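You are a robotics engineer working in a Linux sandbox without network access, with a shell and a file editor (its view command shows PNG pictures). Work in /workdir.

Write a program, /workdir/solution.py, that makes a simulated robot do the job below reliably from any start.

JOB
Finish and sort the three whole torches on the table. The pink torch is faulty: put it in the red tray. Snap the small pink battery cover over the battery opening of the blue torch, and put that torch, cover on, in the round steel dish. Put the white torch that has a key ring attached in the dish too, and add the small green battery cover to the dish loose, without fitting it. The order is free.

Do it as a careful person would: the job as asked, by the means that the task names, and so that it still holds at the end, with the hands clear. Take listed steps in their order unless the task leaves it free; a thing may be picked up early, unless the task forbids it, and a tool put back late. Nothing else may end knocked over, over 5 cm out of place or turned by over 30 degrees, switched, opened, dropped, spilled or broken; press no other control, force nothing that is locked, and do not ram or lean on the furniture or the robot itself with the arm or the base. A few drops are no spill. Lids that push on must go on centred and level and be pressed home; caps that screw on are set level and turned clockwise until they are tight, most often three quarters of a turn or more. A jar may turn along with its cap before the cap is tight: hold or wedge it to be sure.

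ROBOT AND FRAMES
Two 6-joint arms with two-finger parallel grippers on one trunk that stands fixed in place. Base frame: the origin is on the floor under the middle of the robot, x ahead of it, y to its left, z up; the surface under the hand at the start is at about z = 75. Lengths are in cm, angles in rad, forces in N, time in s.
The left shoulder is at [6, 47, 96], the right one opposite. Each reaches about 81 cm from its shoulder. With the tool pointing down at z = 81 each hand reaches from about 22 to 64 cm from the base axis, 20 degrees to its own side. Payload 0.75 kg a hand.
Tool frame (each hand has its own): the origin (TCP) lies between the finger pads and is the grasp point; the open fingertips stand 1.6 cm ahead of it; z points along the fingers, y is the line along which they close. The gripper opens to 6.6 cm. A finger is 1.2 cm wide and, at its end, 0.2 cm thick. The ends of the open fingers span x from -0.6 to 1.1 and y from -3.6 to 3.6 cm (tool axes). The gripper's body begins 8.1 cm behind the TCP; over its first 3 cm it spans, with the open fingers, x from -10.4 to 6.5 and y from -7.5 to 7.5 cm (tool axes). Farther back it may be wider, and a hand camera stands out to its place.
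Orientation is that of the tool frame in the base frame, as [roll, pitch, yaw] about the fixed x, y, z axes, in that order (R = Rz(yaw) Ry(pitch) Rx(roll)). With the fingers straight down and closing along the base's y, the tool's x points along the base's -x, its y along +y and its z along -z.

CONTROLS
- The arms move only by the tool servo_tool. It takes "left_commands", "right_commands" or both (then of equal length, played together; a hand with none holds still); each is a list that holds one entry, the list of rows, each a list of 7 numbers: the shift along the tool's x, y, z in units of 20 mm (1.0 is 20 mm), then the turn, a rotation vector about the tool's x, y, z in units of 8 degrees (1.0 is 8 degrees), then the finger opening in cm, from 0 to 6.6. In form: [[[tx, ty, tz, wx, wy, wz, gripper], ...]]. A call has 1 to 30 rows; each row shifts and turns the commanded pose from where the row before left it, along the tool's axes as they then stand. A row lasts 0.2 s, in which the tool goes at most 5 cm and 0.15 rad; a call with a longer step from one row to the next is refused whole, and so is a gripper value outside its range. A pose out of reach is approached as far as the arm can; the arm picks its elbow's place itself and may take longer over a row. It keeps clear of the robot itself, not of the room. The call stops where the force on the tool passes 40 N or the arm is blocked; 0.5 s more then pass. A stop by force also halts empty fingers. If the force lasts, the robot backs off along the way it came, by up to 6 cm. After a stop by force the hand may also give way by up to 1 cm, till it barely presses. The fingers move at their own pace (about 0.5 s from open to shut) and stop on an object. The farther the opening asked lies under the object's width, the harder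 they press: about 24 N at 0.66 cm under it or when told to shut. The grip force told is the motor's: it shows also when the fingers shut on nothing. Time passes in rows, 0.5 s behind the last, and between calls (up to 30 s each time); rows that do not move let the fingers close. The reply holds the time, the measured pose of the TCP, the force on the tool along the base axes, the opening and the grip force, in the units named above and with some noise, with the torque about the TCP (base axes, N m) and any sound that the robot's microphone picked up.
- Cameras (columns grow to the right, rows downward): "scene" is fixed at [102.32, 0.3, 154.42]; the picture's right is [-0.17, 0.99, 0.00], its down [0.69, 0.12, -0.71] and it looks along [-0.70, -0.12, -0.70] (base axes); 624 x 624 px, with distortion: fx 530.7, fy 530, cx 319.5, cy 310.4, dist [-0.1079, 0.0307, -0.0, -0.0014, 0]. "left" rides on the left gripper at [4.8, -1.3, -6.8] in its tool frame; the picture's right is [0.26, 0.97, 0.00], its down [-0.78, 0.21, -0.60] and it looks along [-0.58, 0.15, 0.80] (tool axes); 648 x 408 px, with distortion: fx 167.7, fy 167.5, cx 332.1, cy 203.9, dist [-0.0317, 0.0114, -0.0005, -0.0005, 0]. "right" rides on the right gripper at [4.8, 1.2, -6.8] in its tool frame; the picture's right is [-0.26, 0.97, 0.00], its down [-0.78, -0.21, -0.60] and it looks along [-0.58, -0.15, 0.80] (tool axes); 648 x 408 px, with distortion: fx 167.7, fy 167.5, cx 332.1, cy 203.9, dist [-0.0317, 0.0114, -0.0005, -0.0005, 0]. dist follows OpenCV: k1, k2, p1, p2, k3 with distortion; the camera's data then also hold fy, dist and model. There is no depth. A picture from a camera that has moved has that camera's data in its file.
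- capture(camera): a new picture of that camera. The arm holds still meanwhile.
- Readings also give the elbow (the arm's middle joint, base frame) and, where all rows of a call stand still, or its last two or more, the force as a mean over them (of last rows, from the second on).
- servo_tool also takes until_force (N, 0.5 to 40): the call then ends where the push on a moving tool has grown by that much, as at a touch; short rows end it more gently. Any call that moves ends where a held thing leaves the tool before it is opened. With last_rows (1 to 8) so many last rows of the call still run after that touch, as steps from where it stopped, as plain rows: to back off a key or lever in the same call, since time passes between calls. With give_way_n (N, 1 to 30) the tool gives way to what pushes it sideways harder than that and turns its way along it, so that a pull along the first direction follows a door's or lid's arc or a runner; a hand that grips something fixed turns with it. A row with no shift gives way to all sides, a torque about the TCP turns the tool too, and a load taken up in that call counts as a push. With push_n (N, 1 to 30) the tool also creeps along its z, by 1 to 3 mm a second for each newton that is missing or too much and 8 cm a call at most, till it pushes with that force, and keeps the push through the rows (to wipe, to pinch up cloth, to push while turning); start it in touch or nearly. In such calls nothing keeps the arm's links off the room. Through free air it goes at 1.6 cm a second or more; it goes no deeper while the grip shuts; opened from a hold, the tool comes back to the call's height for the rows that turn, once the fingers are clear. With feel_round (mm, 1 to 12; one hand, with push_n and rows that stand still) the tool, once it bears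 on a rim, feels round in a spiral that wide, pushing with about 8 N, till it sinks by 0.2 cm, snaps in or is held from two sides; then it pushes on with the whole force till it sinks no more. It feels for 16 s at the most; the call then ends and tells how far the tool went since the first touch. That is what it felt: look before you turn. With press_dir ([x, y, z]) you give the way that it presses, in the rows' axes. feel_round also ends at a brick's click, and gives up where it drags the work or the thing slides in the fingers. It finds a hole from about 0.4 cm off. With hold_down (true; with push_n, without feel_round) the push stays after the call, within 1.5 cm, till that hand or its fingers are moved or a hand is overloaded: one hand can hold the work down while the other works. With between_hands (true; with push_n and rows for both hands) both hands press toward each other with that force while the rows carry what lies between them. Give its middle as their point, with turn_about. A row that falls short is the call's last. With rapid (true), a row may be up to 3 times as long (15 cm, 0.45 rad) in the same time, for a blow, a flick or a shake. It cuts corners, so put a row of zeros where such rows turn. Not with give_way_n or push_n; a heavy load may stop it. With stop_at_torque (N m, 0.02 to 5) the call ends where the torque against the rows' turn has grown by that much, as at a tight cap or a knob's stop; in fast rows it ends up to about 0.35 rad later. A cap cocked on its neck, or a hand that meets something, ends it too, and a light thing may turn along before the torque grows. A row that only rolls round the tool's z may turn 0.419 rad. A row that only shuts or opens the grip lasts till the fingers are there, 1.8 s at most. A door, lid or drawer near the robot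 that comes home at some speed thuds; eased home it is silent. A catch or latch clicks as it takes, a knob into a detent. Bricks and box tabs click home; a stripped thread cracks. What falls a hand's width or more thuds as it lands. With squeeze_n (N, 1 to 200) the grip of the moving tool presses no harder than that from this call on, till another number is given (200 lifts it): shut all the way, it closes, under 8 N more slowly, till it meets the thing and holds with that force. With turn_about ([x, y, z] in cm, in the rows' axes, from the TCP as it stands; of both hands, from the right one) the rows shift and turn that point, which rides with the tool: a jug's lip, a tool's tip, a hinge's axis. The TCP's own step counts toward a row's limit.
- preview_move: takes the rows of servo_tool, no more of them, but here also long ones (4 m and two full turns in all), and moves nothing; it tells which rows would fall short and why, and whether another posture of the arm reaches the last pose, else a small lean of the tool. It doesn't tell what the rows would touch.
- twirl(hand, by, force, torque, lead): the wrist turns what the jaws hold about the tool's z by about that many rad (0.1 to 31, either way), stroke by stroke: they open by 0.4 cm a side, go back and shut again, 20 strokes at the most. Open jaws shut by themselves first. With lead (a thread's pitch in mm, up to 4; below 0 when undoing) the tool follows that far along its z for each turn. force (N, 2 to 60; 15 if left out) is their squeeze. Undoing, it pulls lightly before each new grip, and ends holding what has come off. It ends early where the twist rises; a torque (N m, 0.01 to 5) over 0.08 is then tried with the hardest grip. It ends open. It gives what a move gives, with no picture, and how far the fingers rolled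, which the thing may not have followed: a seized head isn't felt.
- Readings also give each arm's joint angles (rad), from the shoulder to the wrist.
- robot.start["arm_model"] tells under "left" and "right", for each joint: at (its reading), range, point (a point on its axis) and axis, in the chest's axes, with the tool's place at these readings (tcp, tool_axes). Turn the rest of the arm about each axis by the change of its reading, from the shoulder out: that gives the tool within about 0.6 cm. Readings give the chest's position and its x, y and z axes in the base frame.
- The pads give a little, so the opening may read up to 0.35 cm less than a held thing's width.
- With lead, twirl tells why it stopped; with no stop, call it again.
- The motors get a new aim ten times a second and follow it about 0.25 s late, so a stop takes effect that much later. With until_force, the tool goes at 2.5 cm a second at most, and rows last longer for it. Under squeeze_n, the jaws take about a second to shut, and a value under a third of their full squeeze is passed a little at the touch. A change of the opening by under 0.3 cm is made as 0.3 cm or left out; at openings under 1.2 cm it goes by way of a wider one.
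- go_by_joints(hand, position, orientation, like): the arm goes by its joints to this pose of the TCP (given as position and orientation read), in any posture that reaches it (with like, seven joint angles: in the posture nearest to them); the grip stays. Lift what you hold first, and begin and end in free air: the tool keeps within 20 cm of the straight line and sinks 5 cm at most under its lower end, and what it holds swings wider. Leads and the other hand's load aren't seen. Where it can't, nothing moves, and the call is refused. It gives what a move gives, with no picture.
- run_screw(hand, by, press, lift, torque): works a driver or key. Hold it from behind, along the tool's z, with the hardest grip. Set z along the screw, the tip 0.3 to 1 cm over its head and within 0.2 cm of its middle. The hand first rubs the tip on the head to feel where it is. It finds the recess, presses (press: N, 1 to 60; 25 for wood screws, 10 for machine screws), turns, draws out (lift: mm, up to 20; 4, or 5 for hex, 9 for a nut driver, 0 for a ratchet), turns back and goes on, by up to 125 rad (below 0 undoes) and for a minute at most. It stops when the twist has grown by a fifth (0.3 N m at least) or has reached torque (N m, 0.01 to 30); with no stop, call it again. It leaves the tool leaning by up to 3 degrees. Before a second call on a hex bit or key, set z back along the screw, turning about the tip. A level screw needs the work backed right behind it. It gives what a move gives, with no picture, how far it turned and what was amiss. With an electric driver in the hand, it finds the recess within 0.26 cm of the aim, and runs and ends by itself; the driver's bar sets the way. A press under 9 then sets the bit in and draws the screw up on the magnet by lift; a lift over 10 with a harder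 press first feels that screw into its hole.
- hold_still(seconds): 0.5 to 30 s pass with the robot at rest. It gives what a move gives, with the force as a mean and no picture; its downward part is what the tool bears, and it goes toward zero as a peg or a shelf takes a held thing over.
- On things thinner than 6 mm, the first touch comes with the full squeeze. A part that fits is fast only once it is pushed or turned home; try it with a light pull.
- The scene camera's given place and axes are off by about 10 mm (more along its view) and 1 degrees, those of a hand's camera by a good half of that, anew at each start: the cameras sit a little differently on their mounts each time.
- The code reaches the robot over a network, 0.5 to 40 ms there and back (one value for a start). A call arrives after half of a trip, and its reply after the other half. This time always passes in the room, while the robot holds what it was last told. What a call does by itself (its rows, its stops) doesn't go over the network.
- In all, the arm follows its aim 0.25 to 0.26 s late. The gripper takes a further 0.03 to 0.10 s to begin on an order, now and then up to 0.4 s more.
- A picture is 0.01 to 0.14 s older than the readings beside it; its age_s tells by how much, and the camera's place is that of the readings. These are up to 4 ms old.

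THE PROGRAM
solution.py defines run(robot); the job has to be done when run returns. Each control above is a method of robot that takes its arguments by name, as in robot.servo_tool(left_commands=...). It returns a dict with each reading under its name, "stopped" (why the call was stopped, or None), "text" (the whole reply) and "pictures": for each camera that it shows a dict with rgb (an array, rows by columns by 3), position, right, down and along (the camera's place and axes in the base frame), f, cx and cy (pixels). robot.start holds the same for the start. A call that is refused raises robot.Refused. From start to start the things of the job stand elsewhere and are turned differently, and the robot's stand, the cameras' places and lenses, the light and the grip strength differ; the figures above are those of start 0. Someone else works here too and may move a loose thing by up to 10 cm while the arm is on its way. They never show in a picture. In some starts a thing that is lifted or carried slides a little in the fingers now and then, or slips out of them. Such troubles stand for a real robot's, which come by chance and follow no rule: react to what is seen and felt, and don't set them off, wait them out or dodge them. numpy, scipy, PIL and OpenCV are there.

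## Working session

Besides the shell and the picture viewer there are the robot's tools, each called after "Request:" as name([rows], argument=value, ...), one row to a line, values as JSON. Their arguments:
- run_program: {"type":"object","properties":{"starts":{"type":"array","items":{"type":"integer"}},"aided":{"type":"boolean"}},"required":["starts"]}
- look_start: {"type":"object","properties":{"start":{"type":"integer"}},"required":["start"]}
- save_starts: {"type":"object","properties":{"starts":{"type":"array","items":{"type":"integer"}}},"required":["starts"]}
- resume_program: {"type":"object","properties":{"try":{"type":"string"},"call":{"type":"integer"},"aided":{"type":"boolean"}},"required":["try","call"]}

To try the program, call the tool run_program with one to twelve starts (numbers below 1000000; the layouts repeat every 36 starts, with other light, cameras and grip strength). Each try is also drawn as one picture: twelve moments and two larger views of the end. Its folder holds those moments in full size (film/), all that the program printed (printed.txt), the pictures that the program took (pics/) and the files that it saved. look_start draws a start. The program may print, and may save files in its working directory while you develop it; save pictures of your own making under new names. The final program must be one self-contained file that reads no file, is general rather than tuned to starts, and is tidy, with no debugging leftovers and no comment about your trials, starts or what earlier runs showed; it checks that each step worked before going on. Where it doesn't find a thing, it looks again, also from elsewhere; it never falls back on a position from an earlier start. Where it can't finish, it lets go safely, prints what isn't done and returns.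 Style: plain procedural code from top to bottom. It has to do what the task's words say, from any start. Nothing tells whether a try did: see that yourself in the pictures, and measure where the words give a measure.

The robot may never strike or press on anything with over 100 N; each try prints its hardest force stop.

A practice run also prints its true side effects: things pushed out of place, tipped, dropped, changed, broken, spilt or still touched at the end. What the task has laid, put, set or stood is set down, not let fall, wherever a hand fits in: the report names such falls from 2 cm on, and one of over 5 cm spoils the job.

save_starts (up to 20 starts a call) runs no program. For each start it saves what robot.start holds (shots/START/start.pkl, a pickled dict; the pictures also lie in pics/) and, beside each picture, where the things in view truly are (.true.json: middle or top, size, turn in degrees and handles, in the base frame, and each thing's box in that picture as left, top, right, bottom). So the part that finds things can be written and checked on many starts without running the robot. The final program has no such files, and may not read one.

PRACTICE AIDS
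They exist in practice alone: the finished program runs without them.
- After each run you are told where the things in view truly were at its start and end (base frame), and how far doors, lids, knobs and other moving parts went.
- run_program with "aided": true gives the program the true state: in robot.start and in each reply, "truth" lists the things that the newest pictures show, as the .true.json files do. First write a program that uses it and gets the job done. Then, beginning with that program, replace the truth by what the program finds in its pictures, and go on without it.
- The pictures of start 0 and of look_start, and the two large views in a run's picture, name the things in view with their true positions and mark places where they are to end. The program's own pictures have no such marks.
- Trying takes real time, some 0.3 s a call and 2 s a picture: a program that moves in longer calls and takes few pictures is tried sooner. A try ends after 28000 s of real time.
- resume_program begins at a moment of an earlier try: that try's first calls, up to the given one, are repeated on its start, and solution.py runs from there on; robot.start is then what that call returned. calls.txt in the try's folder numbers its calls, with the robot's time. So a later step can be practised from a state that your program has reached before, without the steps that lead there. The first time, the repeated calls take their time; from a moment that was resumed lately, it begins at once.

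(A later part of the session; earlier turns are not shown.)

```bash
def best_grip(arm, thing, pose, styles, tree):
    """The cost of the best of these styles for taking a thing at a pose, and that grip."""
    options = []
    for style in styles:
        grip = make_grip(thing, pose, style)
        tool, points = pose @ grip["tool"], hand_points(grip["opening"])
        cost = pose_cost(arm, tool, points, tree) + (len(styles) > 1) * (3 * style[1] ** 2 + 10 * style[2] ** 2)
        if pose_cost(arm, backed(tool, HOVER), points, tree) < OUT_OF_REACH:
            options.append((cost, (tool, backed(tool, HOVER), raised(tool, CARRY)), grip))
    best = cheapest(arm, options)
    return (best[0], best[2]) if best else (OUT_OF_REACH, None)


def lowest_point(load, tool):
    return carry(tool @ load["pose"], load["thing"]["shape"]["skin"])[:, 2].min()


def free_spots(tree, count):
    """The roomiest places on the table that both arms reach."""
    spots = level_grid((27, -16), (8, 15), 2.0, TABLE + 1).reshape(-1, 3)
    room = np.minimum(tree.query(spots)[0], 7) - 0.15 * np.linalg.norm(spots[:, :2] - MIDDLE, axis=1)
    chosen = []
    for _ in range(count):
        chosen.append(spots[room.argmax(), :2])
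        room[np.linalg.norm(spots[:, :2] - chosen[-1], axis=1) < 3.5] = -np.inf
    return chosen


def place_on_table(world, arm, rest, next_cost):
    """The tool pose for setting the load down on a free spot; next_cost(pose, tree) rates it for what follows."""
    load = arm["load"]
    tree, points, options = obstacles(world, arm, load["thing"]), hand_points(arm["opening"] + 1.5), []
    for spot in free_spots(tree, 5):
        for yaw in ALL_ROUND:
            pose = on_table(*spot, yaw) @ rest
            tool = pose @ inv(load["pose"])
            cost = pose_cost(arm, tool, points, tree) + crowding(tree, carry(pose, load["thing"]["shape"]["skin"]), 2)
            cost += 0.1 * np.linalg.norm(gap(tool_pose(arm), tool)[3:]) + 0.03 * np.linalg.norm(spot - MIDDLE)
            if cost < 20:
                options.append((cost + min(next_cost(pose, tree), 30), (tool, raised(tool, CARRY)), pose))
    best = cheapest(arm, options)
    return best[2] if best else None


def place_in_vessel(world, arm, vessel, aside):
    """The tool pose for setting the load down in a vessel, pointing away from the arm and `aside` (cm) of the
    middle, or None where the arm doesn't reach it."""
    load = arm["load"]
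    tree, points, options = obstacles(world, arm, load["thing"]), hand_points(arm["opening"] + 0.6), []
    middle = vessel["pose"][:2, 3]
    outward = middle - arm["chain"]["points"][0, :2]
    outward /= np.linalg.norm(outward)
    across = np.array([-outward[1], outward[0]])
    yaw, lean = yaw_and_lean(load["level"])
    for swing in ALL_ROUND:
        for kept, extra in ((1, 0), (0.65, 0), (0.3, 0), (0.3, 0.15), (0.3, 0.3), (0, 0), (0, 0.45)):
            tool = hand(np.zeros(3), yaw + swing, kept * turn([0, 0, swing])[:2, :2] @ lean + extra * outward)
            pose = tool @ load["pose"]
            height = TABLE + 0.35 - lowest_point(load, tool)
            fall = height + pose[2, 3] - TABLE - load["thing"]["level"]
            astray = 3 * (pose[:2, 0] @ across) ** 2 + 0.15 * abs(wrapped(swing)) + 1.5 * max(fall - 0.4, 0) ** 2
            for step in ((0, 0), (0.8, 0), (-0.8, 0), (0, 0.6), (0, -0.6)) if astray < 6 else ():
                spot = middle + step[0] * outward + (aside + step[1]) * across
                tool = frame([*(spot - pose[:2, 3]), height], tool[:3, :3])
                cost = pose_cost(arm, tool, points, tree) + astray + 0.3 * np.linalg.norm(step)
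                cost += 0.3 * crowding(tree, carry(tool @ load["pose"], load["thing"]["shape"]["skin"]), 0.5)
                options.append((cost, (tool, raised(tool, CARRY)), None))
    best = cheapest(arm, options)
    return best[1][0] if best else None
E
cat > dev/act.py <<'E'


# ---------------------------------------------------------------- finding, taking and setting down

def is_taken_for_another(world, thing, pose):
    """Whether a sighting is rather another thing, or a place where a close look has twice found nothing."""
    for other in world["things"].values():
        if other is not thing and other["pose"] is not None and "waist" in other and "waist" in thing:
            if other["length"] >= thing["length"] and np.linalg.norm(other["pose"][:2, 3] - pose[:2, 3]) < 2.2:
                return other["colour"] == thing["colour"] or thing["colour"] == "white"
    return sum(np.linalg.norm(place - pose[:2, 3]) < 2 for place in thing["misses"]) >= 2


def sight(world, view, thing, middle=(46, -3), reach=(29, 47)):
    """Takes the thing's pose from a picture; tells whether it was there."""
    for merit, pose in search(view, thing, middle, reach):
        if merit > 0.62 and not is_taken_for_another(world, thing, pose):
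            thing["pose"] = pose
            return True
    return False


def find(world, thing):
    """Looks for a thing all over the table: with the scene camera, then with the hands from several places."""
    free = [arm for arm in world["arms"] if not arm["load"]]
    for arm in free:
        park(arm)
    if sight(world, scene_view(world), thing):
        return True
    for arm in free:
        side = 1 if arm["side"] == "left" else -1
        for x, y in ((30, 26), (48, 22), (48, 4), (30, 6)):
            move(arm, hand([x, y * side, 98], -0.5 * side))
            if sight(world, look(world, arm), thing, (x + 6, (y - 3) * side), 17):
                park(arm)
                return True
        park(arm)
    thing["pose"] = None
    return False


def confirm(world, arm, thing):
    """Measures a thing from close above; forgets its pose if it isn't where it was thought to be."""
    view = look(world, arm)
    if is_on_lens(thing["pose"]):
        pose, merit = refit(view, thing, thing["pose"])
    else:
        merit, pose = identify(view, thing, thing["pose"][:2, 3])
    trace("confirm", thing["name"], round(merit, 2), view["located"], pose)
    if merit < 0.6:
        thing["misses"].append(thing["pose"][:2, 3])
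    thing["pose"] = pose if merit >= 0.6 else None
    return thing["pose"] is not None


def withdraw(arm):
    """Backs the open fingers away from where they are."""
    now = tool_pose(arm)
    if not move(arm, backed(now, 4), raised(backed(now, 6), 3)):
        move(arm, raised(tool_pose(arm), 8))


def still_holds(arm):
    """Whether the load is still between the fingers; if not, the hand is cleared and the thing counts as lost."""
    load = arm["load"]
    if load and arm["opening"] > 0.6 * load["width"]:
        load["thing"]["pose"] = tool_pose(arm) @ load["pose"]
        return True
    if load:
        trace("lost", load["thing"]["name"], arm["opening"])
        load["thing"]["pose"], arm["load"] = None, None
        set_grip(arm, 1.5)
        withdraw(arm)
    return False


def pick(world, arm, thing, styles):
    """Takes a thing in the best of the styles, looking at it again and again on the way; tells whether it is held."""
    for other in world["arms"]:
        if other is not arm and not other["load"]:
            park(other)
    for glance in range(3):
        grip = best_grip(arm, thing, thing["pose"], styles, obstacles(world, thing))[1]
        if grip is None:
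            return False
        hover = backed(thing["pose"] @ grip["tool"], HOVER)
        if glance and np.linalg.norm(gap(tool_pose(arm), hover) * [1, 1, 1, 10, 10, 10]) < 2.5:
            break
        arm["grip"] = grip["opening"]
        if not (move(arm, hover) and confirm(world, arm, thing)):
            return False
    trace("pick", arm["side"], thing["name"], np.degrees(grip["style"][1:]), grip["style"][0], round(grip["width"], 2))
    arm["grip"] = grip["opening"]
    for back in (3.5, 0.9 if thing["flat"] else 0.4):
        through = settle(arm, backed(thing["pose"] @ grip["tool"], back), moves=2)
        view = look(world, arm)
        pose, share = refit(view, thing, thing["pose"])
        trace(" near", through, view["located"], round(share, 2), pose)
        if not through or share < 0.4 or np.linalg.norm(pose[:3, 3] - thing["pose"][:3, 3]) > 0.8:
            thing["pose"] = None
            withdraw(arm)
            return False
        thing["pose"] = pose
    tool = thing["pose"] @ grip["tool"]
    if thing["flat"]:
        settle(arm, raised(tool, 0.4), moves=2)
        move(arm, raised(tool, -0.3))
    else:
        settle(arm, tool, 0.1)
    trace(" at", gap(tool_pose(arm), tool))
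    set_grip(arm, 0)
    held = inv(tool_pose(arm)) @ thing["pose"]
    held[1, 3] -= carry(held, thing["waist"])[1]
    arm["load"] = {"thing": thing, "pose": held, "width": grip["width"], "level": tool_pose(arm)}
    trace(" shut", arm["opening"], round(grip["width"], 2))
    if abs(arm["opening"] + 0.15 - grip["width"]) > 0.15 + 0.25 * grip["width"]:
        let_go(arm)
        thing["pose"] = None
    return still_holds(arm)


def let_go(arm):
    set_grip(arm, arm["opening"] + 0.7)
    arm["load"] = None
    withdraw(arm)


def measure_load(world, arm, shape=None, image=bright_blue):
    """Looks, and finds how the load lies in the fingers; returns the share of its outline that was found."""
    load, view = arm["load"], look(world, arm)
    in_hand = dict(view, pose=arm["mount"])
    fits = [fit_pose(shape or load["thing"]["shape"], start, [in_hand], image, [0.4, 0.08, 0.15, 0.1, 0.15, 0.1],
                     (10, 5, 3, 2, 2)) for start in (load["pose"],)]
    pose, share = max(fits, key=lambda fit: fit[1])
    trace(" load", view["located"], round(share, 2), gap(load["pose"], pose))
    if share > 0.5:
        load["pose"] = pose
    return share


def carry_over(arm, goal):
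    """Lifts the load and carries it to above a tool pose; tells whether it got there in the fingers."""
    now, load = tool_pose(arm), arm["load"]
    tilt = np.linalg.norm(now[2, :3] - goal[2, :3]) + np.sin(np.linalg.norm(gap(now, goal)[3:]) / 2) * np.hypot(*now[2, :2])
    lifted = [raised(pose, max(TABLE + CARRY - lowest_point(load, pose), 0)) for pose in (now, goal)]
    between = hand((lifted[0][:3, 3] + lifted[1][:3, 3]) / 2, 0)
    through = move(arm, *lifted)
    return still_holds(arm) and through


def set_down(world, arm, rest, next_cost=lambda pose, tree: 0):
    """Sets the load down on a free spot of the table, resting as given; tells whether that went as planned."""
    thing = arm["load"]["thing"]
    pose = place_on_table(world, arm, rest, next_cost)
    trace("set down", thing["name"], pose)
    if pose is None or not carry_over(arm, pose @ inv(arm["load"]["pose"])):
        return False
    for height in (1.0, 0.05):
        measure_load(world, arm)
        settle(arm, raised(pose @ inv(arm["load"]["pose"]), height), 0.1)
        if not still_holds(arm):
            return False
    set_grip(arm, arm["opening"] + 0.4)
    let_go(arm)
    thing["misses"] = []
    return True


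def put_back(world, arm):
    """Frees a hand by setting its load down, on a free spot or else right below."""
    if arm["load"]:
        load = arm["load"]
        if not set_down(world, arm, rest_of(load["level"] @ load["pose"])) and arm["load"]:
            move(arm, raised(tool_pose(arm), TABLE + 0.3 - lowest_point(load, tool_pose(arm))))
            let_go(arm)
            load["thing"]["pose"] = None


def get(world, thing, arms, styles, worst=6.0):
    """Gets a thing into one of these hands in one of these styles. Where that is too awkward, it is first
    set down elsewhere. Returns the arm that holds it, or None."""
    def wanted(pose, tree):
        return min(best_grip(arm, thing, pose, styles, tree)[0] for arm in arms)

    any_style = COVER_STYLES if thing["flat"] else TORCH_STYLES
    for relays in range(3):
        if thing["pose"] is None and not find(world, thing):
            return None
        tree = obstacles(world, thing)
        costs = [best_grip(arm, thing, thing["pose"], styles, tree)[0] for arm in arms]
        free = [arm for arm in world["arms"] if not arm["load"]]
        relay_costs = [best_grip(arm, thing, thing["pose"], any_style, tree)[0] for arm in free]
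        trace("get", thing["name"], np.round(costs, 1), np.round(relay_costs, 1))
        if min(costs) < min(min(relay_costs) + worst * (relays + 1), OUT_OF_REACH):
            arm = arms[np.argmin(costs)]
            return arm if pick(world, arm, thing, styles) else None
        arm = free[np.argmin(relay_costs)]
        if not pick(world, arm, thing, any_style):
            return None
        if not set_down(world, arm, rest_of(thing["pose"]), wanted if len(styles) < 5 else lambda pose, tree: 0):
            put_back(world, arm)
            return None
    return None


def put_in(world, arm, vessel, aside):
    """Sets the load down in a vessel, which is looked at again just before; tells whether it was let go there."""
    thing, goal = arm["load"]["thing"], None
    for _ in range(4):
        if vessel["pose"] is None and not find(world, vessel):
            return False
        goal, known = place_in_vessel(world, arm, vessel, aside), vessel["pose"]
        trace("put in", thing["name"], goal)
        if goal is None or not carry_over(arm, goal):
            return False
        if not sight(world, scene_view(world), vessel, known[:2, 3], 13):
            carry_over(arm, frame([*(MIDDLE - goal[:2, 3]), 0]) @ goal)
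            vessel["pose"] = None
        elif np.linalg.norm(vessel["pose"][:2, 3] - known[:2, 3]) < 0.6:
            break
        if not still_holds(arm):
            return False
    else:
        return False
    look(world, arm)
    move(arm, raised(goal, 3.8), raised(goal, 1.2))
    look(world, arm)
    settle(arm, goal, 0.25, 2)
    if not still_holds(arm):
        return False
    trace(" at", gap(tool_pose(arm), goal))
    let_go(arm)
    return True
E
cat > dev/job.py <<'E'


# ---------------------------------------------------------------- the job

def lies_in(thing, vessel):
    return (thing["pose"] is not None and vessel["pose"] is not None
            and np.linalg.norm(thing["pose"][:2, 3] - vessel["pose"][:2, 3]) < 4.6)


def deliver(world, thing, vessel, aside):
    """One try at bringing a thing into a vessel."""
    if vessel["pose"] is None and not find(world, vessel):
        return False
    holding = [arm for arm in world["arms"] if arm["load"] and arm["load"]["thing"] is thing]
    distances = [np.linalg.norm(vessel["pose"][:2, 3] - arm["chain"]["points"][0, :2]) for arm in world["arms"]]
    arms = [arm for arm, distance in zip(world["arms"], distances) if distance <= max(min(distances), 56)]
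    arm = holding[0] if holding else get(world, thing, arms, COVER_STYLES if thing["flat"] else TORCH_STYLES, 3.0)
    if arm and put_in(world, arm, vessel, aside):
        return True
    if arm:
        put_back(world, arm)
    return False


def cover_is_on(world):
    """The cover snaps as it goes home and pops as it comes off."""
    sounds = [word for line in world["sounds"] for word in line.replace(",", " ").split() if word in ("snap", "pop")]
    return sounds[-1:] == ["snap"]


def work_pose(world, holder, placer, cover):
    """Where the torch is to stand so that both hands can work on it and the cover can be picked up."""
    torch = holder["load"]["thing"]
    tree, options = obstacles(world, holder, torch), []
    grip = make_grip(cover, cover["pose"], FROM_SQUARE_END[0])
    picking = cover["pose"] @ grip["tool"]
    fetching = cKDTree(np.vstack([carry(pose, hand_points(grip["opening"])) for pose in (picking, backed(picking, HOVER))]))
    holding, fitting = hand_points(holder["opening"]), hand_points(grip["width"])
    for spot in level_grid((26, -16), (7, 11), 2.0, TABLE).reshape(-1, 3):
        for yaw in np.radians([60, 75, 90, 105]):
            pose = on_table(*spot[:2], yaw) @ STANDING
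            tools = (pose @ inv(holder["load"]["pose"]), pose @ SEAT @ grip["tool"])
            body = np.vstack([carry(pose, TORCH["skin"]), carry(tools[0], holding)])
            cost = pose_cost(holder, tools[0], holding, tree) + pose_cost(placer, tools[1], fitting, tree)
            cost += crowding(tree, body, 2.0) + crowding(fetching, body, 4.0) + abs(yaw - np.pi / 2)
            cost += 0.04 * np.linalg.norm(spot[:2] - [27, -4]) + 0.2 * max(spot[1] + 5 - cover["pose"][1, 3], 0)
            if cost < OUT_OF_REACH and joints_for(placer, tools[1]) is not None:
                options.append((cost, (tools[0], raised(tools[0], CARRY)), pose))
    best = cheapest(holder, options)
    return best[2] if best else None


def brace_torch(world, holder, pose):
    """Stands the held torch on the table and keeps hold of it."""
    if not carry_over(holder, pose @ inv(holder["load"]["pose"])):
        return False
    for height in (1.0, -0.4):
        share = measure_load(world, holder, OPEN_TORCH)
        settle(holder, raised(pose @ inv(holder["load"]["pose"]), height), 0.1, 2 if height > 0 else 1)
        if not still_holds(holder):
            return False
    send(holder, [raised(holder["aim"], -0.5)] * 2)
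    return measure_load(world, holder, OPEN_TORCH) > 0.6 and still_holds(holder)


def cover_on_torch(holder, guess):
    """The cover's pose in the torch's frame as the holding hand's camera sees it, and the share of its outline."""
    view = snap_view(holder)
    view["pose"] = inv(holder["load"]["pose"]) @ holder["mount"]
    return fit_pose(COVER, guess, [view], pinkness, [0.4, 0.4, 0.03, 0.02, 0.02, 0.05], (8, 4, 2, 2))


def line_up(holder, placer):
    """Corrects the placing hand's drift by the holding hand's picture; returns the cover's distance from its seat."""
    still_holds(holder)
    torch = holder["load"]["thing"]["pose"]
    believed = inv(torch) @ tool_pose(placer) @ placer["load"]["pose"]
    seen, share = cover_on_torch(holder, believed)
    trace(" line up", round(share, 2), gap(SEAT, believed), gap(SEAT, seen))
    if share < 0.35:
        return np.inf
    placer["drift"][:3] += torch[:3, :3] @ (seen[:3, 3] - believed[:3, 3])
    return np.linalg.norm(seen[:2, 3] - SEAT[:2, 3])


def press_cover(world, holder, placer):
    """One try at lowering the held cover onto the opening and pressing it home."""
    def above_seat(height):
        return holder["load"]["thing"]["pose"] @ frame([0, 0, height]) @ SEAT @ inv(placer["load"]["pose"])

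    settle(placer, above_seat(1.2), 0.1, 2)
    if not still_holds(placer):
        return
    measure_load(world, placer, image=pinkness)
    line_up(holder, placer)
    for height in (0.6, 0.25, 0.15, 0.15):
        creep(placer, above_seat(height))
        if not still_holds(placer):
            return
        off = line_up(holder, placer)
        if height < 0.3 and off < 0.1:
            break
    start = placer["aim"]
    for depth in np.arange(0.4, 3.7, 0.4) if off < 0.25 else ():
        through = send(placer, [raised(start, back - depth) for back in (0.27, 0.13, 0)])
        trace(" press", round(depth, 1), placer["force"])
        if cover_is_on(world) or not through or placer["force"][2] > 27:
            break
    move(placer, raised(tool_pose(placer), -0.15 if cover_is_on(world) else 1.3))


def fit_cover(world):
    """One try at snapping the pink cover on: the right hand steadies the torch, the left one presses."""
    placer, holder = world["arms"]
    torch, cover = world["things"]["blue torch"], world["things"]["pink cover"]
    if cover["pose"] is None and not find(world, cover):
        return
    if not holder["load"]:
        if torch["pose"] is None and not find(world, torch):
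            return
        if not get(world, torch, [holder], FROM_TAIL):
            return
    pose = work_pose(world, holder, placer, cover)
    trace("work at", pose)
    if pose is None or not brace_torch(world, holder, pose):
        put_back(world, holder)
        return
    if not get(world, cover, [placer], FROM_SQUARE_END):
        return
    ahead = torch["pose"] @ frame([4, 0, 1.8]) @ SEAT @ inv(placer["load"]["pose"])
    if carry_over(placer, ahead):
        measure_load(world, placer, image=pinkness)
        for _ in range(4):
            if still_holds(placer) and not cover_is_on(world):
                press_cover(world, holder, placer)
    if cover_is_on(world):
        let_go(placer)
        cover["pose"] = None
        trace("seated", cover_on_torch(holder, SEAT))
    elif still_holds(placer):
        move(placer, ahead)
        put_back(world, placer)
    park(placer)


def run(robot):
    sounds = []
    world = {"robot": robot, "sounds": sounds, "things": make_things(),
             "arms": [make_arm(robot, side, sounds) for side in ("left", "right")]}
    survey(world)
    things, view = world["things"], scene_view(world)
    for thing in things.values():
        sight(world, view, thing)
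        trace(thing["name"], thing["pose"])
    for name, vessel, aside in (("pink torch", "tray", 0), ("green cover", "dish", 0), ("white torch", "dish", 1.8),
                                ("blue torch", "dish", -2.0)):
        for _ in range(4):
            if name == "blue torch" and not cover_is_on(world):
                fit_cover(world)
            if (name != "blue torch" or cover_is_on(world)) and deliver(world, things[name], things[vessel], aside):
                break
    for arm in world["arms"]:
        put_back(world, arm)
        park(arm)
E
cat > dev/spy.py <<'E'


# ---- development only
import pickle, time, os, traceback
np.set_printoptions(suppress=True,linewidth=220,precision=2)
LOG=[]; OUT=open('trace.txt','w')
def fmt(a):
    if isinstance(a,tuple): return ' '.join(map(fmt,a))
    if isinstance(a,np.ndarray) and a.shape==(4,4): return '<%s %s>'%(a[:3,3],np.degrees(Rotation.from_matrix(a[:3,:3]).as_euler('xyz')).round(0))
    if isinstance(a,np.ndarray) and a.shape==(6,): return str(np.r_[a[:3],np.degrees(a[3:]).round(1)])
    return str(a)
def trace(*a): print(len(LOG)-1,*map(fmt,a),file=OUT,flush=True)
def log(tag,r,**extra):
    d={k:v for k,v in r.items() if k not in('pictures',)}
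    d['pictures']={c:{k:(cv2.imencode('.png',v)[1] if k=='rgb' else v) for k,v in p.items()} for c,p in r.get('pictures',{}).items()}
    d['tag']=tag; d.update(extra); LOG.append(d)
class Spy:
    def __init__(s,robot): s.robot=robot; s.start=robot.start; s.Refused=robot.Refused; log('start',robot.start)
    def __getattr__(s,name):
        def f(**k):
            r=getattr(s.robot,name)(**k); log(name,r,args=k)
            ex=[l for l in r['text'].split('\n') if not l.startswith(('left_','right_','chest','clock','left joints','right joints','taken','stops so far'))]
            if ex: trace('!!',' | '.join(ex)[:200])
            if r.get('truth') and name=='capture' and k['camera']!='scene':
                p=np.array(r['pictures'][k['camera']]['position'][:2])
                trace('      T',[(t['name'][:3],*t['centre'],t['yaw'],t['tilt']) for t in r['truth'] if t['name'] in('covered torch','torch','battery cover') and np.linalg.norm(p-t['centre'][:2])<11])
            return r
        return f
VIEWS={}; WORLD=[]
_look,_survey,_run=look,survey,run
def look(world,arm):
    v=_look(world,arm); VIEWS[len(LOG)-1]=dict(pose=v['pose'],mount=arm['mount'],located=v['located'],load=arm['load'] and arm['load']['pose']); return v
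def survey(world):
    _survey(world); WORLD.append(world); trace('map',len(world['map']))
def run(robot):
    t=time.time()
    try: _run(Spy(robot))
    except Exception: traceback.print_exc(); traceback.print_exc(file=OUT)
    trace('real time',round(time.time()-t))
    pickle.dump(LOG,open('log.pkl','wb'))
    pickle.dump(dict(views=VIEWS,map=[{k:w[k] for k in('rgb','lens','dist','pose','given')} for w in WORLD[0]['map']] if WORLD else None),open('views.pkl','wb'))
E
cat > mk.sh <<'E'
#!/bin/bash
cd /workdir/dev; cat geo.py kin.py arm.py reg.py fing.py shape.py models.py col.py find.py see.py plan.py act.py job.py spy.py ${1:+$1.py} > ../solution.py; cd ..; python -m py_compile solution.py
E
./mk.sh
cat > tmp/p1.py <<'E'
import sys; sys.path.insert(0,'dev')
from util import *
use('geo','kin','arm','reg','fing','shape','models','col','find','see','plan','act','job')
N={'pink torch':'pink','blue torch':'blue','white torch':'white','pink cover':'pc','green cover':'gc','dish':'dish','tray':'tray'}
for i in range(36):
    class R: start=load_start(i)
    w={'arms':[make_arm(R,s,[]) for s in('left','right')],'things':make_things()}; T=truth(i); o=''; t0=time.time()
    for n,th in w['things'].items():
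        t=T[N[n]]; th['pose']=on_table(*t['centre'][:2],np.radians(t['yaw']))@th['rests'][1 if n=='white torch' else 0]
    for n,st,arms in(('pink torch',TORCH_STYLES,(0,1)),('green cover',COVER_STYLES,(1,)),('white torch',TORCH_STYLES,(1,)),('blue torch',FROM_TAIL,(1,)),('blue torch',TORCH_STYLES,(0,1)),('pink cover',FROM_SQUARE_END,(0,))):
        th=w['things'][n]; o+=' | '+N[n]
        for a in arms:
            c,g=best_grip(w['arms'][a],th,th['pose'],st,obstacles(w,th)); o+=' -' if g is None else ' %.1f'%c+('(%d,%.0f,%.0f)'%(g['style'][0],*np.degrees(g['style'][1:])) if len(st)>1 else '')
    print(i,o,'%.1f'%(time.time()-t0))
E
python tmp/p1.py
```

```text
0  | pink 0.1(1,0,0) - | gc 0.6(1,12,0) | white 1.8(1,0,21) | blue - | blue 0.2(-1,0,0) 0.6(-1,-15,8) | pc 0.6 0.5
1  | pink 1.3(-1,-30,0) 0.5(-1,15,0) | gc 0.3(-1,0,0) | white 0.9(1,0,15) | blue 1.5 | blue - 0.3(1,0,0) | pc 0.5 0.5
2  | pink 0.4(-1,0,8) 1.0(1,-15,0) | gc 0.2(1,0,0) | white 1.8(1,0,21) | blue - | blue 0.4(1,0,0) 0.4(1,0,0) | pc 0.6 0.5
3  | pink 0.4(1,15,0) - | gc 0.4(-1,0,0) | white 3.0(1,0,26) | blue - | blue 0.4(1,0,0) 0.4(1,0,0) | pc 0.5 0.4
4  | pink 0.1(-1,0,0) - | gc 0.1(-1,0,0) | white 1.8(1,0,21) | blue - | blue 2.3(1,15,21) 0.3(1,0,0) | pc 0.6 0.5
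5  | pink 2.2(-1,-30,15) 0.3(-1,-15,0) | gc 0.2(-1,0,0) | white 0.3(1,0,8) | blue - | blue 0.4(1,0,0) 0.4(1,0,0) | pc 0.6 0.5
6  | pink 0.6(1,15,0) 0.5(1,0,8) | gc 0.2(1,0,0) | white 0.9(1,0,15) | blue - | blue 0.3(-1,0,0) 0.3(-1,0,0) | pc 0.5 0.5
7  | pink 0.6(-1,15,0) 0.5(-1,-15,0) | gc 0.2(1,0,0) | white 0.3(1,0,8) | blue - | blue - 0.3(-1,0,0) | pc 0.6 0.5
8  | pink 0.3(1,0,0) 2.2(-1,30,-15) | gc 0.3(-1,0,0) | white 0.3(1,0,8) | blue - | blue 0.2(-1,0,0) 0.2(-1,0,0) | pc 0.6 0.5
9  | pink 0.1(1,0,0) 1.9(-1,30,0) | gc 0.1(1,0,0) | white 1.2(1,0,15) | blue 0.6 | blue - 0.1(-1,0,0) | pc 0.6 0.5
10  | pink 0.1(-1,0,0) - | gc 0.2(1,0,0) | white 1.8(1,0,21) | blue - | blue 0.3(-1,0,0) 1.3(-1,-15,8) | pc 15.2 0.5
11  | pink 0.6(-1,15,8) 1.4(-1,-30,8) | gc 0.1(1,0,0) | white 3.0(1,0,26) | blue - | blue 0.8(1,15,8) 0.2(1,0,0) | pc 0.5 0.5
12  | pink 0.7(1,-15,0) - | gc 0.3(-1,0,0) | white 3.0(1,0,26) | blue 1.8 | blue 1.2(1,-30,0) 0.5(-1,0,0) | pc 0.5 0.5
13  | pink 1.3(-1,0,15) 0.6(1,-15,0) | gc 0.3(1,0,0) | white 0.9(1,0,15) | blue - | blue 3.1(-1,30,-21) 0.3(1,0,0) | pc 0.5 0.5
14  | pink 1.3(1,30,-8) 1.0(1,0,15) | gc 0.3(-1,0,0) | white 1.3(1,0,15) | blue - | blue 4.5(-1,-15,-34) 0.3(-1,0,0) | pc 0.6 0.5
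15  | pink 0.6(1,-15,0) 0.8(-1,15,-8) | gc 0.2(-1,0,0) | white 0.9(1,0,15) | blue 0.4 | blue 0.3(1,0,0) 0.5(1,15,0) | pc 3.5 0.5
16  | pink 0.4(1,0,0) - | gc 0.2(-1,0,0) | white 1.8(1,0,21) | blue - | blue 0.6(1,15,0) 0.3(1,0,0) | pc 0.6 0.5
17  | pink 1.5(-1,-30,-8) 1.9(-1,15,-21) | gc 0.2(-1,0,0) | white 3.0(1,0,26) | blue 1.6 | blue 3.6(-1,-30,26) 0.2(-1,0,0) | pc 0.5 0.5
18  | pink 0.9(-1,-15,8) 0.8(-1,-15,-8) | gc 0.3(1,0,0) | white 0.3(1,0,8) | blue 0.5 | blue 1.3(1,-15,15) 0.4(-1,0,0) | pc 0.6 0.5
19  | pink 0.4(1,0,0) - | gc 0.2(-1,0,0) | white - | blue - | blue 0.5(-1,0,0) 0.5(-1,0,0) | pc 0.8 0.5
20  | pink 0.4(-1,0,0) 3.9(1,-30,26) | gc 0.1(1,0,0) | white 1.8(1,0,21) | blue - | blue 0.2(-1,0,0) 1.0(1,-15,0) | pc 0.9 0.5
21  | pink 0.4(-1,0,8) 1.4(1,-30,0) | gc 0.3(1,0,0) | white 1.8(1,0,21) | blue - | blue 0.5(1,0,0) 0.5(1,0,0) | pc 0.6 0.5
22  | pink 2.6(1,15,-21) 0.4(1,15,0) | gc 0.3(1,0,0) | white 0.9(1,0,15) | blue - | blue 0.8(-1,-15,8) 0.3(-1,0,0) | pc 1.3 0.5
23  | pink 1.2(-1,30,0) 1.8(1,0,21) | gc 0.1(-1,0,0) | white 1.3(1,0,15) | blue - | blue 0.4(-1,0,0) 0.4(-1,0,0) | pc 0.6 0.5
24  | pink 1.2(-1,30,0) 0.7(1,-15,8) | gc 0.4(1,0,0) | white 0.7(1,0,8) | blue - | blue 0.3(-1,0,0) 2.5(-1,-30,-15) | pc 1.7 0.5
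25  | pink 0.7(-1,15,8) 1.1(-1,-30,0) | gc 0.4(1,0,0) | white 0.3(1,0,8) | blue - | blue 1.6(-1,-15,15) 0.4(-1,0,0) | pc 0.6 0.5
26  | pink 1.4(1,-30,-8) 3.5(-1,30,-26) | gc 0.3(1,0,0) | white 3.0(1,0,26) | blue - | blue 0.4(-1,0,0) 0.4(-1,0,0) | pc 0.5 0.4
27  | pink - 1.2(-1,15,-15) | gc 0.3(-1,0,0) | white 3.0(1,0,26) | blue - | blue 1.0(1,0,15) 0.3(1,0,0) | pc 0.5 0.5
28  | pink 0.2(-1,0,0) 2.7(-1,-30,15) | gc 0.3(1,0,0) | white 1.2(1,0,15) | blue - | blue 1.2(1,15,15) 0.2(1,0,0) | pc 0.6 0.5
29  | pink 0.6(-1,-15,0) 1.2(-1,0,-15) | gc 0.4(-1,0,0) | white 0.3(1,0,8) | blue 0.3 | blue - 0.3(1,0,0) | pc 0.6 0.5
30  | pink 1.1(-1,15,15) 1.3(-1,-30,0) | gc 0.3(1,0,0) | white 1.8(1,0,21) | blue - | blue 1.0(1,0,-15) 1.0(1,0,-15) | pc 0.6 0.5
31  | pink 1.0(1,15,8) 0.4(1,0,0) | gc 0.2(-1,0,0) | white 0.3(1,0,8) | blue - | blue 3.0(-1,-15,-21) 0.7(-1,-15,-8) | pc 0.6 0.5
32  | pink 0.5(1,0,-8) 1.1(1,30,0) | gc 0.1(1,0,0) | white 0.9(1,0,15) | blue 2.4 | blue 1.6(1,30,0) 0.1(1,0,0) | pc 13.3 0.5
33  | pink 2.5(1,-15,-21) 0.6(-1,15,0) | gc 0.4(-1,0,0) | white 0.3(1,0,8) | blue - | blue 0.4(-1,0,0) 0.4(-1,0,0) | pc 0.6 0.5
34  | pink 1.7(-1,30,8) 1.4(1,-30,8) | gc 0.3(-1,0,0) | white 3.0(1,0,26) | blue - | blue 0.6(-1,0,-8) 0.4(-1,0,0) | pc 0.5 0.5
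35  | pink 0.5(-1,-15,8) 0.7(-1,-15,-8) | gc 0.2(-1,0,0) | white 1.8(1,0,21) | blue - | blue 0.4(1,0,0) 0.4(1,0,0) | pc 0.6 0.5
```

```bash
cd /workdir; cat mk.sh; wc -l dev/*.py; cat dev/geo.py dev/kin.py dev/arm.py
```

```text
#!/bin/bash
cd /workdir/dev; cat geo.py kin.py arm.py reg.py fing.py shape.py models.py col.py find.py see.py plan.py act.py job.py spy.py ${1:+$1.py} > ../solution.py; cd ..; python -m py_compile solution.py
   233 dev/act.py
   200 dev/arm.py
    42 dev/base.py
    39 dev/col.py
    10 dev/crop.py
    38 dev/e1.py
    57 dev/e10.py
    60 dev/e11.py
    24 dev/e12.py
    25 dev/e2.py
    29 dev/e3.py
    31 dev/e4.py
    13 dev/e5.py
    29 dev/e6.py
    61 dev/e7.py
    19 dev/e8.py
    20 dev/e9.py
    76 dev/find.py
    71 dev/fing.py
    99 dev/geo.py
    30 dev/hook.py
    25 dev/hook2.py
   164 dev/job.py
    40 dev/kin.py
    65 dev/models.py
    11 dev/mont.py
   161 dev/plan.py
   145 dev/reg.py
    73 dev/see.py
    87 dev/shape.py
    41 dev/spy.py
    26 dev/util.py
  2044 total
import numpy as np
import cv2
from scipy.interpolate import PchipInterpolator
from scipy.ndimage import gaussian_filter1d
from scipy.optimize import least_squares
from scipy.spatial import cKDTree
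from scipy.spatial.transform import Rotation

TABLE = 75.0            # height of the table top (cm)


# ---------------------------------------------------------------- poses and cameras

def frame(position, rotation=None):
    """A 4 x 4 pose."""
    pose = np.eye(4)
    pose[:3, 3] = position
    if rotation is not None:
        pose[:3, :3] = rotation
    return pose


def turn(vector):
    return Rotation.from_rotvec(vector).as_matrix()


def nudged(pose, step):
    """The pose shifted by step[:3] and turned in place by step[3:], both in the outer axes."""
    return frame(pose[:3, 3] + step[:3], turn(step[3:6]) @ pose[:3, :3])


def gap(start, end):
    """The step that takes one pose to the other (see nudged)."""
    spin = Rotation.from_matrix(end[:3, :3] @ start[:3, :3].T).as_rotvec()
    return np.r_[end[:3, 3] - start[:3, 3], spin]


def carry(pose, points):
    return np.asarray(points, float) @ pose[:3, :3].T + pose[:3, 3]


def inv(pose):
    return frame(-pose[:3, :3].T @ pose[:3, 3], pose[:3, :3].T)


def make_view(picture):
    """A picture with its lens and the pose that the robot gives for its camera."""
    axes = np.column_stack([picture["right"], picture["down"], picture["along"]])
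    pose = frame(picture["position"], Rotation.from_matrix(axes).as_matrix())
    lens = np.array([[picture["f"], 0, picture["cx"]],
                     [0, picture.get("fy", picture["f"]), picture["cy"]], [0, 0, 1]], float)
    return {"rgb": np.ascontiguousarray(picture["rgb"]), "lens": lens, "given": pose, "pose": pose.copy(),
            "dist": np.array(picture.get("dist", np.zeros(5)), float)}


def project(view, points, pose=None):
    """Pixels of points; those behind the camera land far outside the picture."""
    local = carry(inv(view["pose"] if pose is None else pose), points)
    depth = np.maximum(local[..., 2], 1e-3)
    x, y = np.clip(local[..., 0] / depth, -4, 4), np.clip(local[..., 1] / depth, -4, 4)
    k1, k2, p1, p2, k3 = view["dist"]
    r2 = x * x + y * y
    radial = 1 + r2 * (k1 + r2 * (k2 + r2 * k3))
    u = x * radial + 2 * p1 * x * y + p2 * (r2 + 2 * x * x)
    v = y * radial + p1 * (r2 + 2 * y * y) + 2 * p2 * x * y
    lens = view["lens"]
    return np.stack([lens[0, 0] * u + lens[0, 2], lens[1, 1] * v + lens[1, 2]], -1)


def rays(view, pixels):
    """Viewing directions of pixels in the camera's axes, at depth 1."""
    pixels = np.asarray(pixels, float).reshape(-1, 1, 2)
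    flat = cv2.undistortPointsIter(pixels, view["lens"], view["dist"], None, None,
                                   (cv2.TERM_CRITERIA_COUNT, 30, 0))[:, 0]
    return np.c_[flat, np.ones(len(flat))]


def on_level(pose, directions, z):
    """Where the rays of a camera meet the level z."""
    outward = directions @ pose[:3, :3].T
    reach = (z - pose[2, 3]) / np.minimum(outward[:, 2], -1e-3)
    return pose[:3, 3] + outward * reach[:, None]


def sample(image, pixels):
    pixels = pixels.astype(np.float32)
    return cv2.remap(image, pixels[..., 0], pixels[..., 1], cv2.INTER_LINEAR, borderMode=cv2.BORDER_REPLICATE)


def inside(view, pixels, margin=2):
    height, width = view["rgb"].shape[:2]
    return ((pixels[..., 0] > margin) & (pixels[..., 0] < width - 1 - margin)
            & (pixels[..., 1] > margin) & (pixels[..., 1] < height - 1 - margin))


def level_grid(corner, shape, cell, z):
    """Points of a grid on the level z: rows go along x, columns along y."""
    x, y = np.meshgrid(corner[0] + cell * np.arange(shape[0]), corner[1] + cell * np.arange(shape[1]), indexing="ij")
    return np.stack([x, y, np.full_like(x, z)], -1)


# ---------------------------------------------------------------- arm kinematics

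def make_chain(start, side):
    """The arm's six real joints in the base frame."""
    model = start["arm_model"][side]
    chest = frame(start["chest position"], np.array(start["chest axes"], float).T)
    real = [i for i, axis in enumerate(model["axis"]) if np.linalg.norm(axis) > 0.5]
    axes = np.array(model["axis"], float)[real] @ chest[:3, :3].T
    tool = frame(model["tcp"], Rotation.from_matrix(np.array(model["tool_axes"], float).T).as_matrix())
    return {"real": real, "at": np.array(model["at"])[real], "range": np.array(model["range"])[real],
            "points": carry(chest, np.array(model["point"])[real]), "tool": chest @ tool,
            "axes": axes / np.linalg.norm(axes, axis=1, keepdims=True)}


def forward(chain, angles):
    """The tool's pose at these joint angles, and its Jacobian (cm and rad per rad)."""
    moved, points, axes = np.eye(4), [], []
    for point, axis, change in zip(chain["points"], chain["axes"], angles - chain["at"]):
        points.append(carry(moved, point))
        axes.append(moved[:3, :3] @ axis)
        spin = cv2.Rodrigues(axis * change)[0]
        moved = moved @ frame(point - spin @ point, spin)
    tool = moved @ chain["tool"]
    return tool, np.c_[np.cross(axes, tool[:3, 3] - np.array(points)), axes].T


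def solve_joints(chain, pose, seed):
    """Joint angles near the seed that give the pose, or None."""
    angles, weight = np.array(seed, float), np.array([1, 1, 1, 20, 20, 20])
    for _ in range(40):
        tool, jacobian = forward(chain, angles)
        miss = gap(tool, pose) * weight
        if np.linalg.norm(miss) < 0.003:
            return angles
        jacobian = jacobian * weight[:, None]
        step = np.linalg.solve(jacobian.T @ jacobian + 0.5 * np.eye(6), jacobian.T @ miss)
        angles += step / max(1, np.abs(step).max() / 0.4)
    return None


# ---------------------------------------------------------------- moving an arm
# The joints are soft and have friction: a joint rests `sag` off its aim, and trails it by `band`
# against the way it last went. Both are learnt while moving and taken out of the commands.
# `drift` is the step from the pose that is read to where the hand camera shows the tool to be.

STRAIGHT_DOWN = np.diag([-1.0, 1.0, -1.0])
JOINT_STEP = np.array([0.05, 0.045, 0.06, 0.09, 0.09, 0.13])      # rad in one row
WIDE = 6.6


def make_arm(robot, side, sounds):
    chain = make_chain(robot.start, side)
    arm = {"robot": robot, "side": side, "chain": chain, "joints": chain["at"], "grip": WIDE, "drift": np.zeros(6),
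           "sag": np.array([0, 0.012, 0.005, 0, 0, 0]), "band": np.array([3, 17, 9, 7, 4, 3]) / 1000,
           "doubt": np.tile(np.diag([0.008, 0.004]) ** 2, (6, 1, 1)), "sounds": sounds, "load": None}
    take_readings(arm, robot.start)
    arm["aim"] = arm["read"]
    arm["mount"] = arm["given mount"] = inv(arm["read"]) @ make_view(robot.start["pictures"][side])["given"]
    return arm


def take_readings(arm, reply):
    side = arm["side"]
    arm["read"] = frame(reply[side + "_position"], Rotation.from_euler("xyz", reply[side + "_orientation"]).as_matrix())
    angles = np.array(reply[side + "_joint angles"])[arm["chain"]["real"]]
    solved = solve_joints(arm["chain"], arm["read"], angles)
    arm["joints"] = angles if solved is None else solved
    arm["opening"], arm["force"] = reply[side + "_opening"], np.array(reply[side + "_force"])


def tool_pose(arm):
    """Where the tool truly is."""
    return nudged(arm["read"], arm["drift"])


def hand(position, yaw, lean=(0, 0)):
    """A tool pose: fingers down and turned by yaw, then leant so that they point toward lean (x, y in rad)."""
    return frame(position, turn([lean[1], -lean[0], 0]) @ turn([0, 0, yaw]) @ STRAIGHT_DOWN)


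def yaw_and_lean(pose):
    along = pose[:3, 2]
    flat = np.linalg.norm(along[:2])
    lean = along[:2] / max(flat, 1e-9) * np.arctan2(flat, -along[2])
    upright = turn([-lean[1], lean[0], 0]) @ pose[:3, :3] @ STRAIGHT_DOWN
    return np.arctan2(upright[1, 0], upright[0, 0]), lean


def wrapped(angle):
    return (angle + np.pi) % (2 * np.pi) - np.pi


def raised(pose, height):
    return frame(pose[:3, 3] + [0, 0, height], pose[:3, :3])


def backed(pose, distance):
    return pose @ frame([0, 0, -distance])


def within_range(chain, angles, margin):
    return angles is not None and bool(np.all((angles > chain["range"][:, 0] + margin)
                                              & (angles < chain["range"][:, 1] - margin)))


def stretch(arm, pose):
    """How far the wrist is from the shoulder at a tool pose, as a share of the straight arm."""
    shoulder, elbow, _, wrist = arm["chain"]["points"][1:5]
    back = carry(inv(arm["chain"]["tool"]), wrist)
    length = np.linalg.norm(elbow - shoulder) + np.linalg.norm(wrist - elbow)
    return np.linalg.norm(carry(pose, back) - shoulder) / length


def joints_for(arm, pose):
    """The joint angles for a tool pose, or None where it is out of reach."""
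    chain = arm["chain"]
    if stretch(arm, pose) > 0.985:
        return None
    outward = pose[:2, 3] - chain["points"][0, :2]
    seed = np.array([np.arctan2(outward[1], outward[0]) * chain["axes"][0, 2], 0.5, 1.4, 0, 1.2, 0])
    upright = forward(chain, seed)
    seed[5] = wrapped(yaw_and_lean(pose)[0] - yaw_and_lean(upright[0])[0]) * np.sign(upright[1][5, 5])
    angles = solve_joints(chain, pose, seed)
    if angles is not None:
        angles[5] = wrapped(angles[5])
    return angles if within_range(chain, angles, 0.12) and angles[4] > 0.2 else None


def joint_path(arm, start, angles, end, step):
    """Joint angles along the straight way between two read poses, with the wrist turning whichever
    way its range allows; None where there is no such way."""
    (yaw, lean), (end_yaw, end_lean) = yaw_and_lean(start), yaw_and_lean(end)
    short = wrapped(end_yaw - yaw)
    for swing in (short, short - np.copysign(2 * np.pi, short)):
        count = int(np.ceil(max(np.linalg.norm(end[:3, 3] - start[:3, 3]) / step, abs(swing) / 0.12,
                                np.linalg.norm(end_lean - lean) / 0.07, 1)))
        path = [angles]
        for part in np.arange(1, count + 1) / count:
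            pose = hand(start[:3, 3] + part * (end[:3, 3] - start[:3, 3]), yaw + part * swing,
                        lean + part * (end_lean - lean))
            solved = solve_joints(arm["chain"], pose, path[-1])
            if not (within_range(arm["chain"], solved, 0.01) or part < 0.2 and solved is not None):
                break
            pieces = int(np.ceil(max(np.max(np.abs(solved - path[-1]) / JOINT_STEP), 1)))
            path += list(np.linspace(path[-1], solved, pieces + 1)[1:])
        else:
            return path[1:]
    return None


def rows_between(start, aims, grip):
    """servo_tool rows that take the commanded pose through the aims, and the pose after each row."""
    rows, poses = [], []
    for aim in aims:
        whole = gap(start, aim)
        count = int(np.ceil(max(np.linalg.norm(whole[:3]) / 4.8, np.linalg.norm(whole[3:]) / 0.145, 1)))
        for _ in range(count):
            step = start[:3, :3].T @ (whole / count).reshape(2, 3).T
            rows.append([*map(float, step[:, 0] / 2), *map(float, step[:, 1] / np.radians(8)), float(grip)])
            start = nudged(start, whole / count)
            poses.append(start)
    return rows, poses


def send(arm, aims, **options):
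    """Commands the aims one after the other; tells whether all were played."""
    rows, poses = rows_between(arm["aim"], aims, arm["grip"])
    for first in range(0, len(rows), 30):
        reply = arm["robot"].servo_tool(**{arm["side"] + "_commands": [rows[first:first + 30]]}, **options)
        take_readings(arm, reply)
        arm["aim"] = poses[:first + 30][-1]
        arm["sounds"] += [line for line in reply["text"].splitlines() if line.startswith("heard")]
        if reply["stopped"] or "out of reach" in reply["text"]:
            arm["aim"] = arm["read"] if reply["stopped"] else forward(arm["chain"], arm["joints"] - arm["sag"])[0]
            arm["doubt"][:, 0, 0] += 0.01 ** 2
            return False
    return True


def follow(arm, path, **options):
    """Leads the joints along a path, ahead by their friction, then eases the aims to where they rest."""
    start, anchor, way, aims = arm["joints"], arm["joints"], np.zeros(6), []
    for angles in path:
        moving = np.abs(angles - anchor) > 0.0008
        way = np.where(moving, np.sign(angles - anchor), way)
        anchor = np.where(moving, angles, anchor)
        led = angles - arm["sag"] + way * arm["band"]
        aims.append(forward(arm["chain"], led)[0])
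    if not send(arm, aims + [aims[-1]] * 3 + [forward(arm["chain"], path[-1] - arm["sag"])[0]], **options):
        return False
    travel = min(np.abs(path[-1] - start)[:5].max(), 0.5)
    arm["doubt"] += np.diag([0.02 * travel + 0.0005, 0.004 * travel + 0.0002]) ** 2
    for joint in np.flatnonzero(way):
        sight, doubt = np.array([1, -way[joint]]), arm["doubt"][joint]
        surprise = arm["joints"][joint] - path[-1][joint]
        gain = doubt @ sight / (sight @ doubt @ sight + 0.002 ** 2)
        arm["sag"][joint] += gain[0] * surprise
        arm["band"][joint] = max(arm["band"][joint] + gain[1] * surprise, 0.001)
        doubt -= np.outer(gain, sight @ doubt)
    return True


def move(arm, *poses, step=2.0, **options):
    """Takes the tool through true poses in straight lines; tells whether it got through."""
    start, path = arm["read"], [arm["joints"]]
    for pose in poses:
        end = nudged(pose, -arm["drift"])
        piece = joint_path(arm, start, path[-1], end, step)
        if piece is None:
            return False
        start, path = end, path + piece
    return follow(arm, path[1:], **options)


def settle(arm, pose, tolerance=0.08, moves=3):
    """Moves to a pose again and again until the readings agree with it; tells whether the moves got through."""
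    for _ in range(moves):
        if not move(arm, pose):
            return False
        if np.linalg.norm(gap(tool_pose(arm), pose)[:3]) < tolerance:
            break
    return True


def creep(arm, pose):
    """Edges down to a nearby pose in small corrections, which friction upsets least."""
    for _ in range(12):
        miss = gap(tool_pose(arm), pose)
        if np.linalg.norm(miss[:2]) < 0.05 and miss[2] > -0.12:
            return
        step = np.r_[0.5 * miss[:2], np.clip(0.6 * miss[2], -0.2, 0.15), 0.15 * miss[3:]]
        if not send(arm, [nudged(arm["aim"], step)]):
            return


def set_grip(arm, opening, squeeze=200):
    arm["grip"] = opening
    send(arm, [arm["aim"]] * 3, squeeze_n=squeeze)
```

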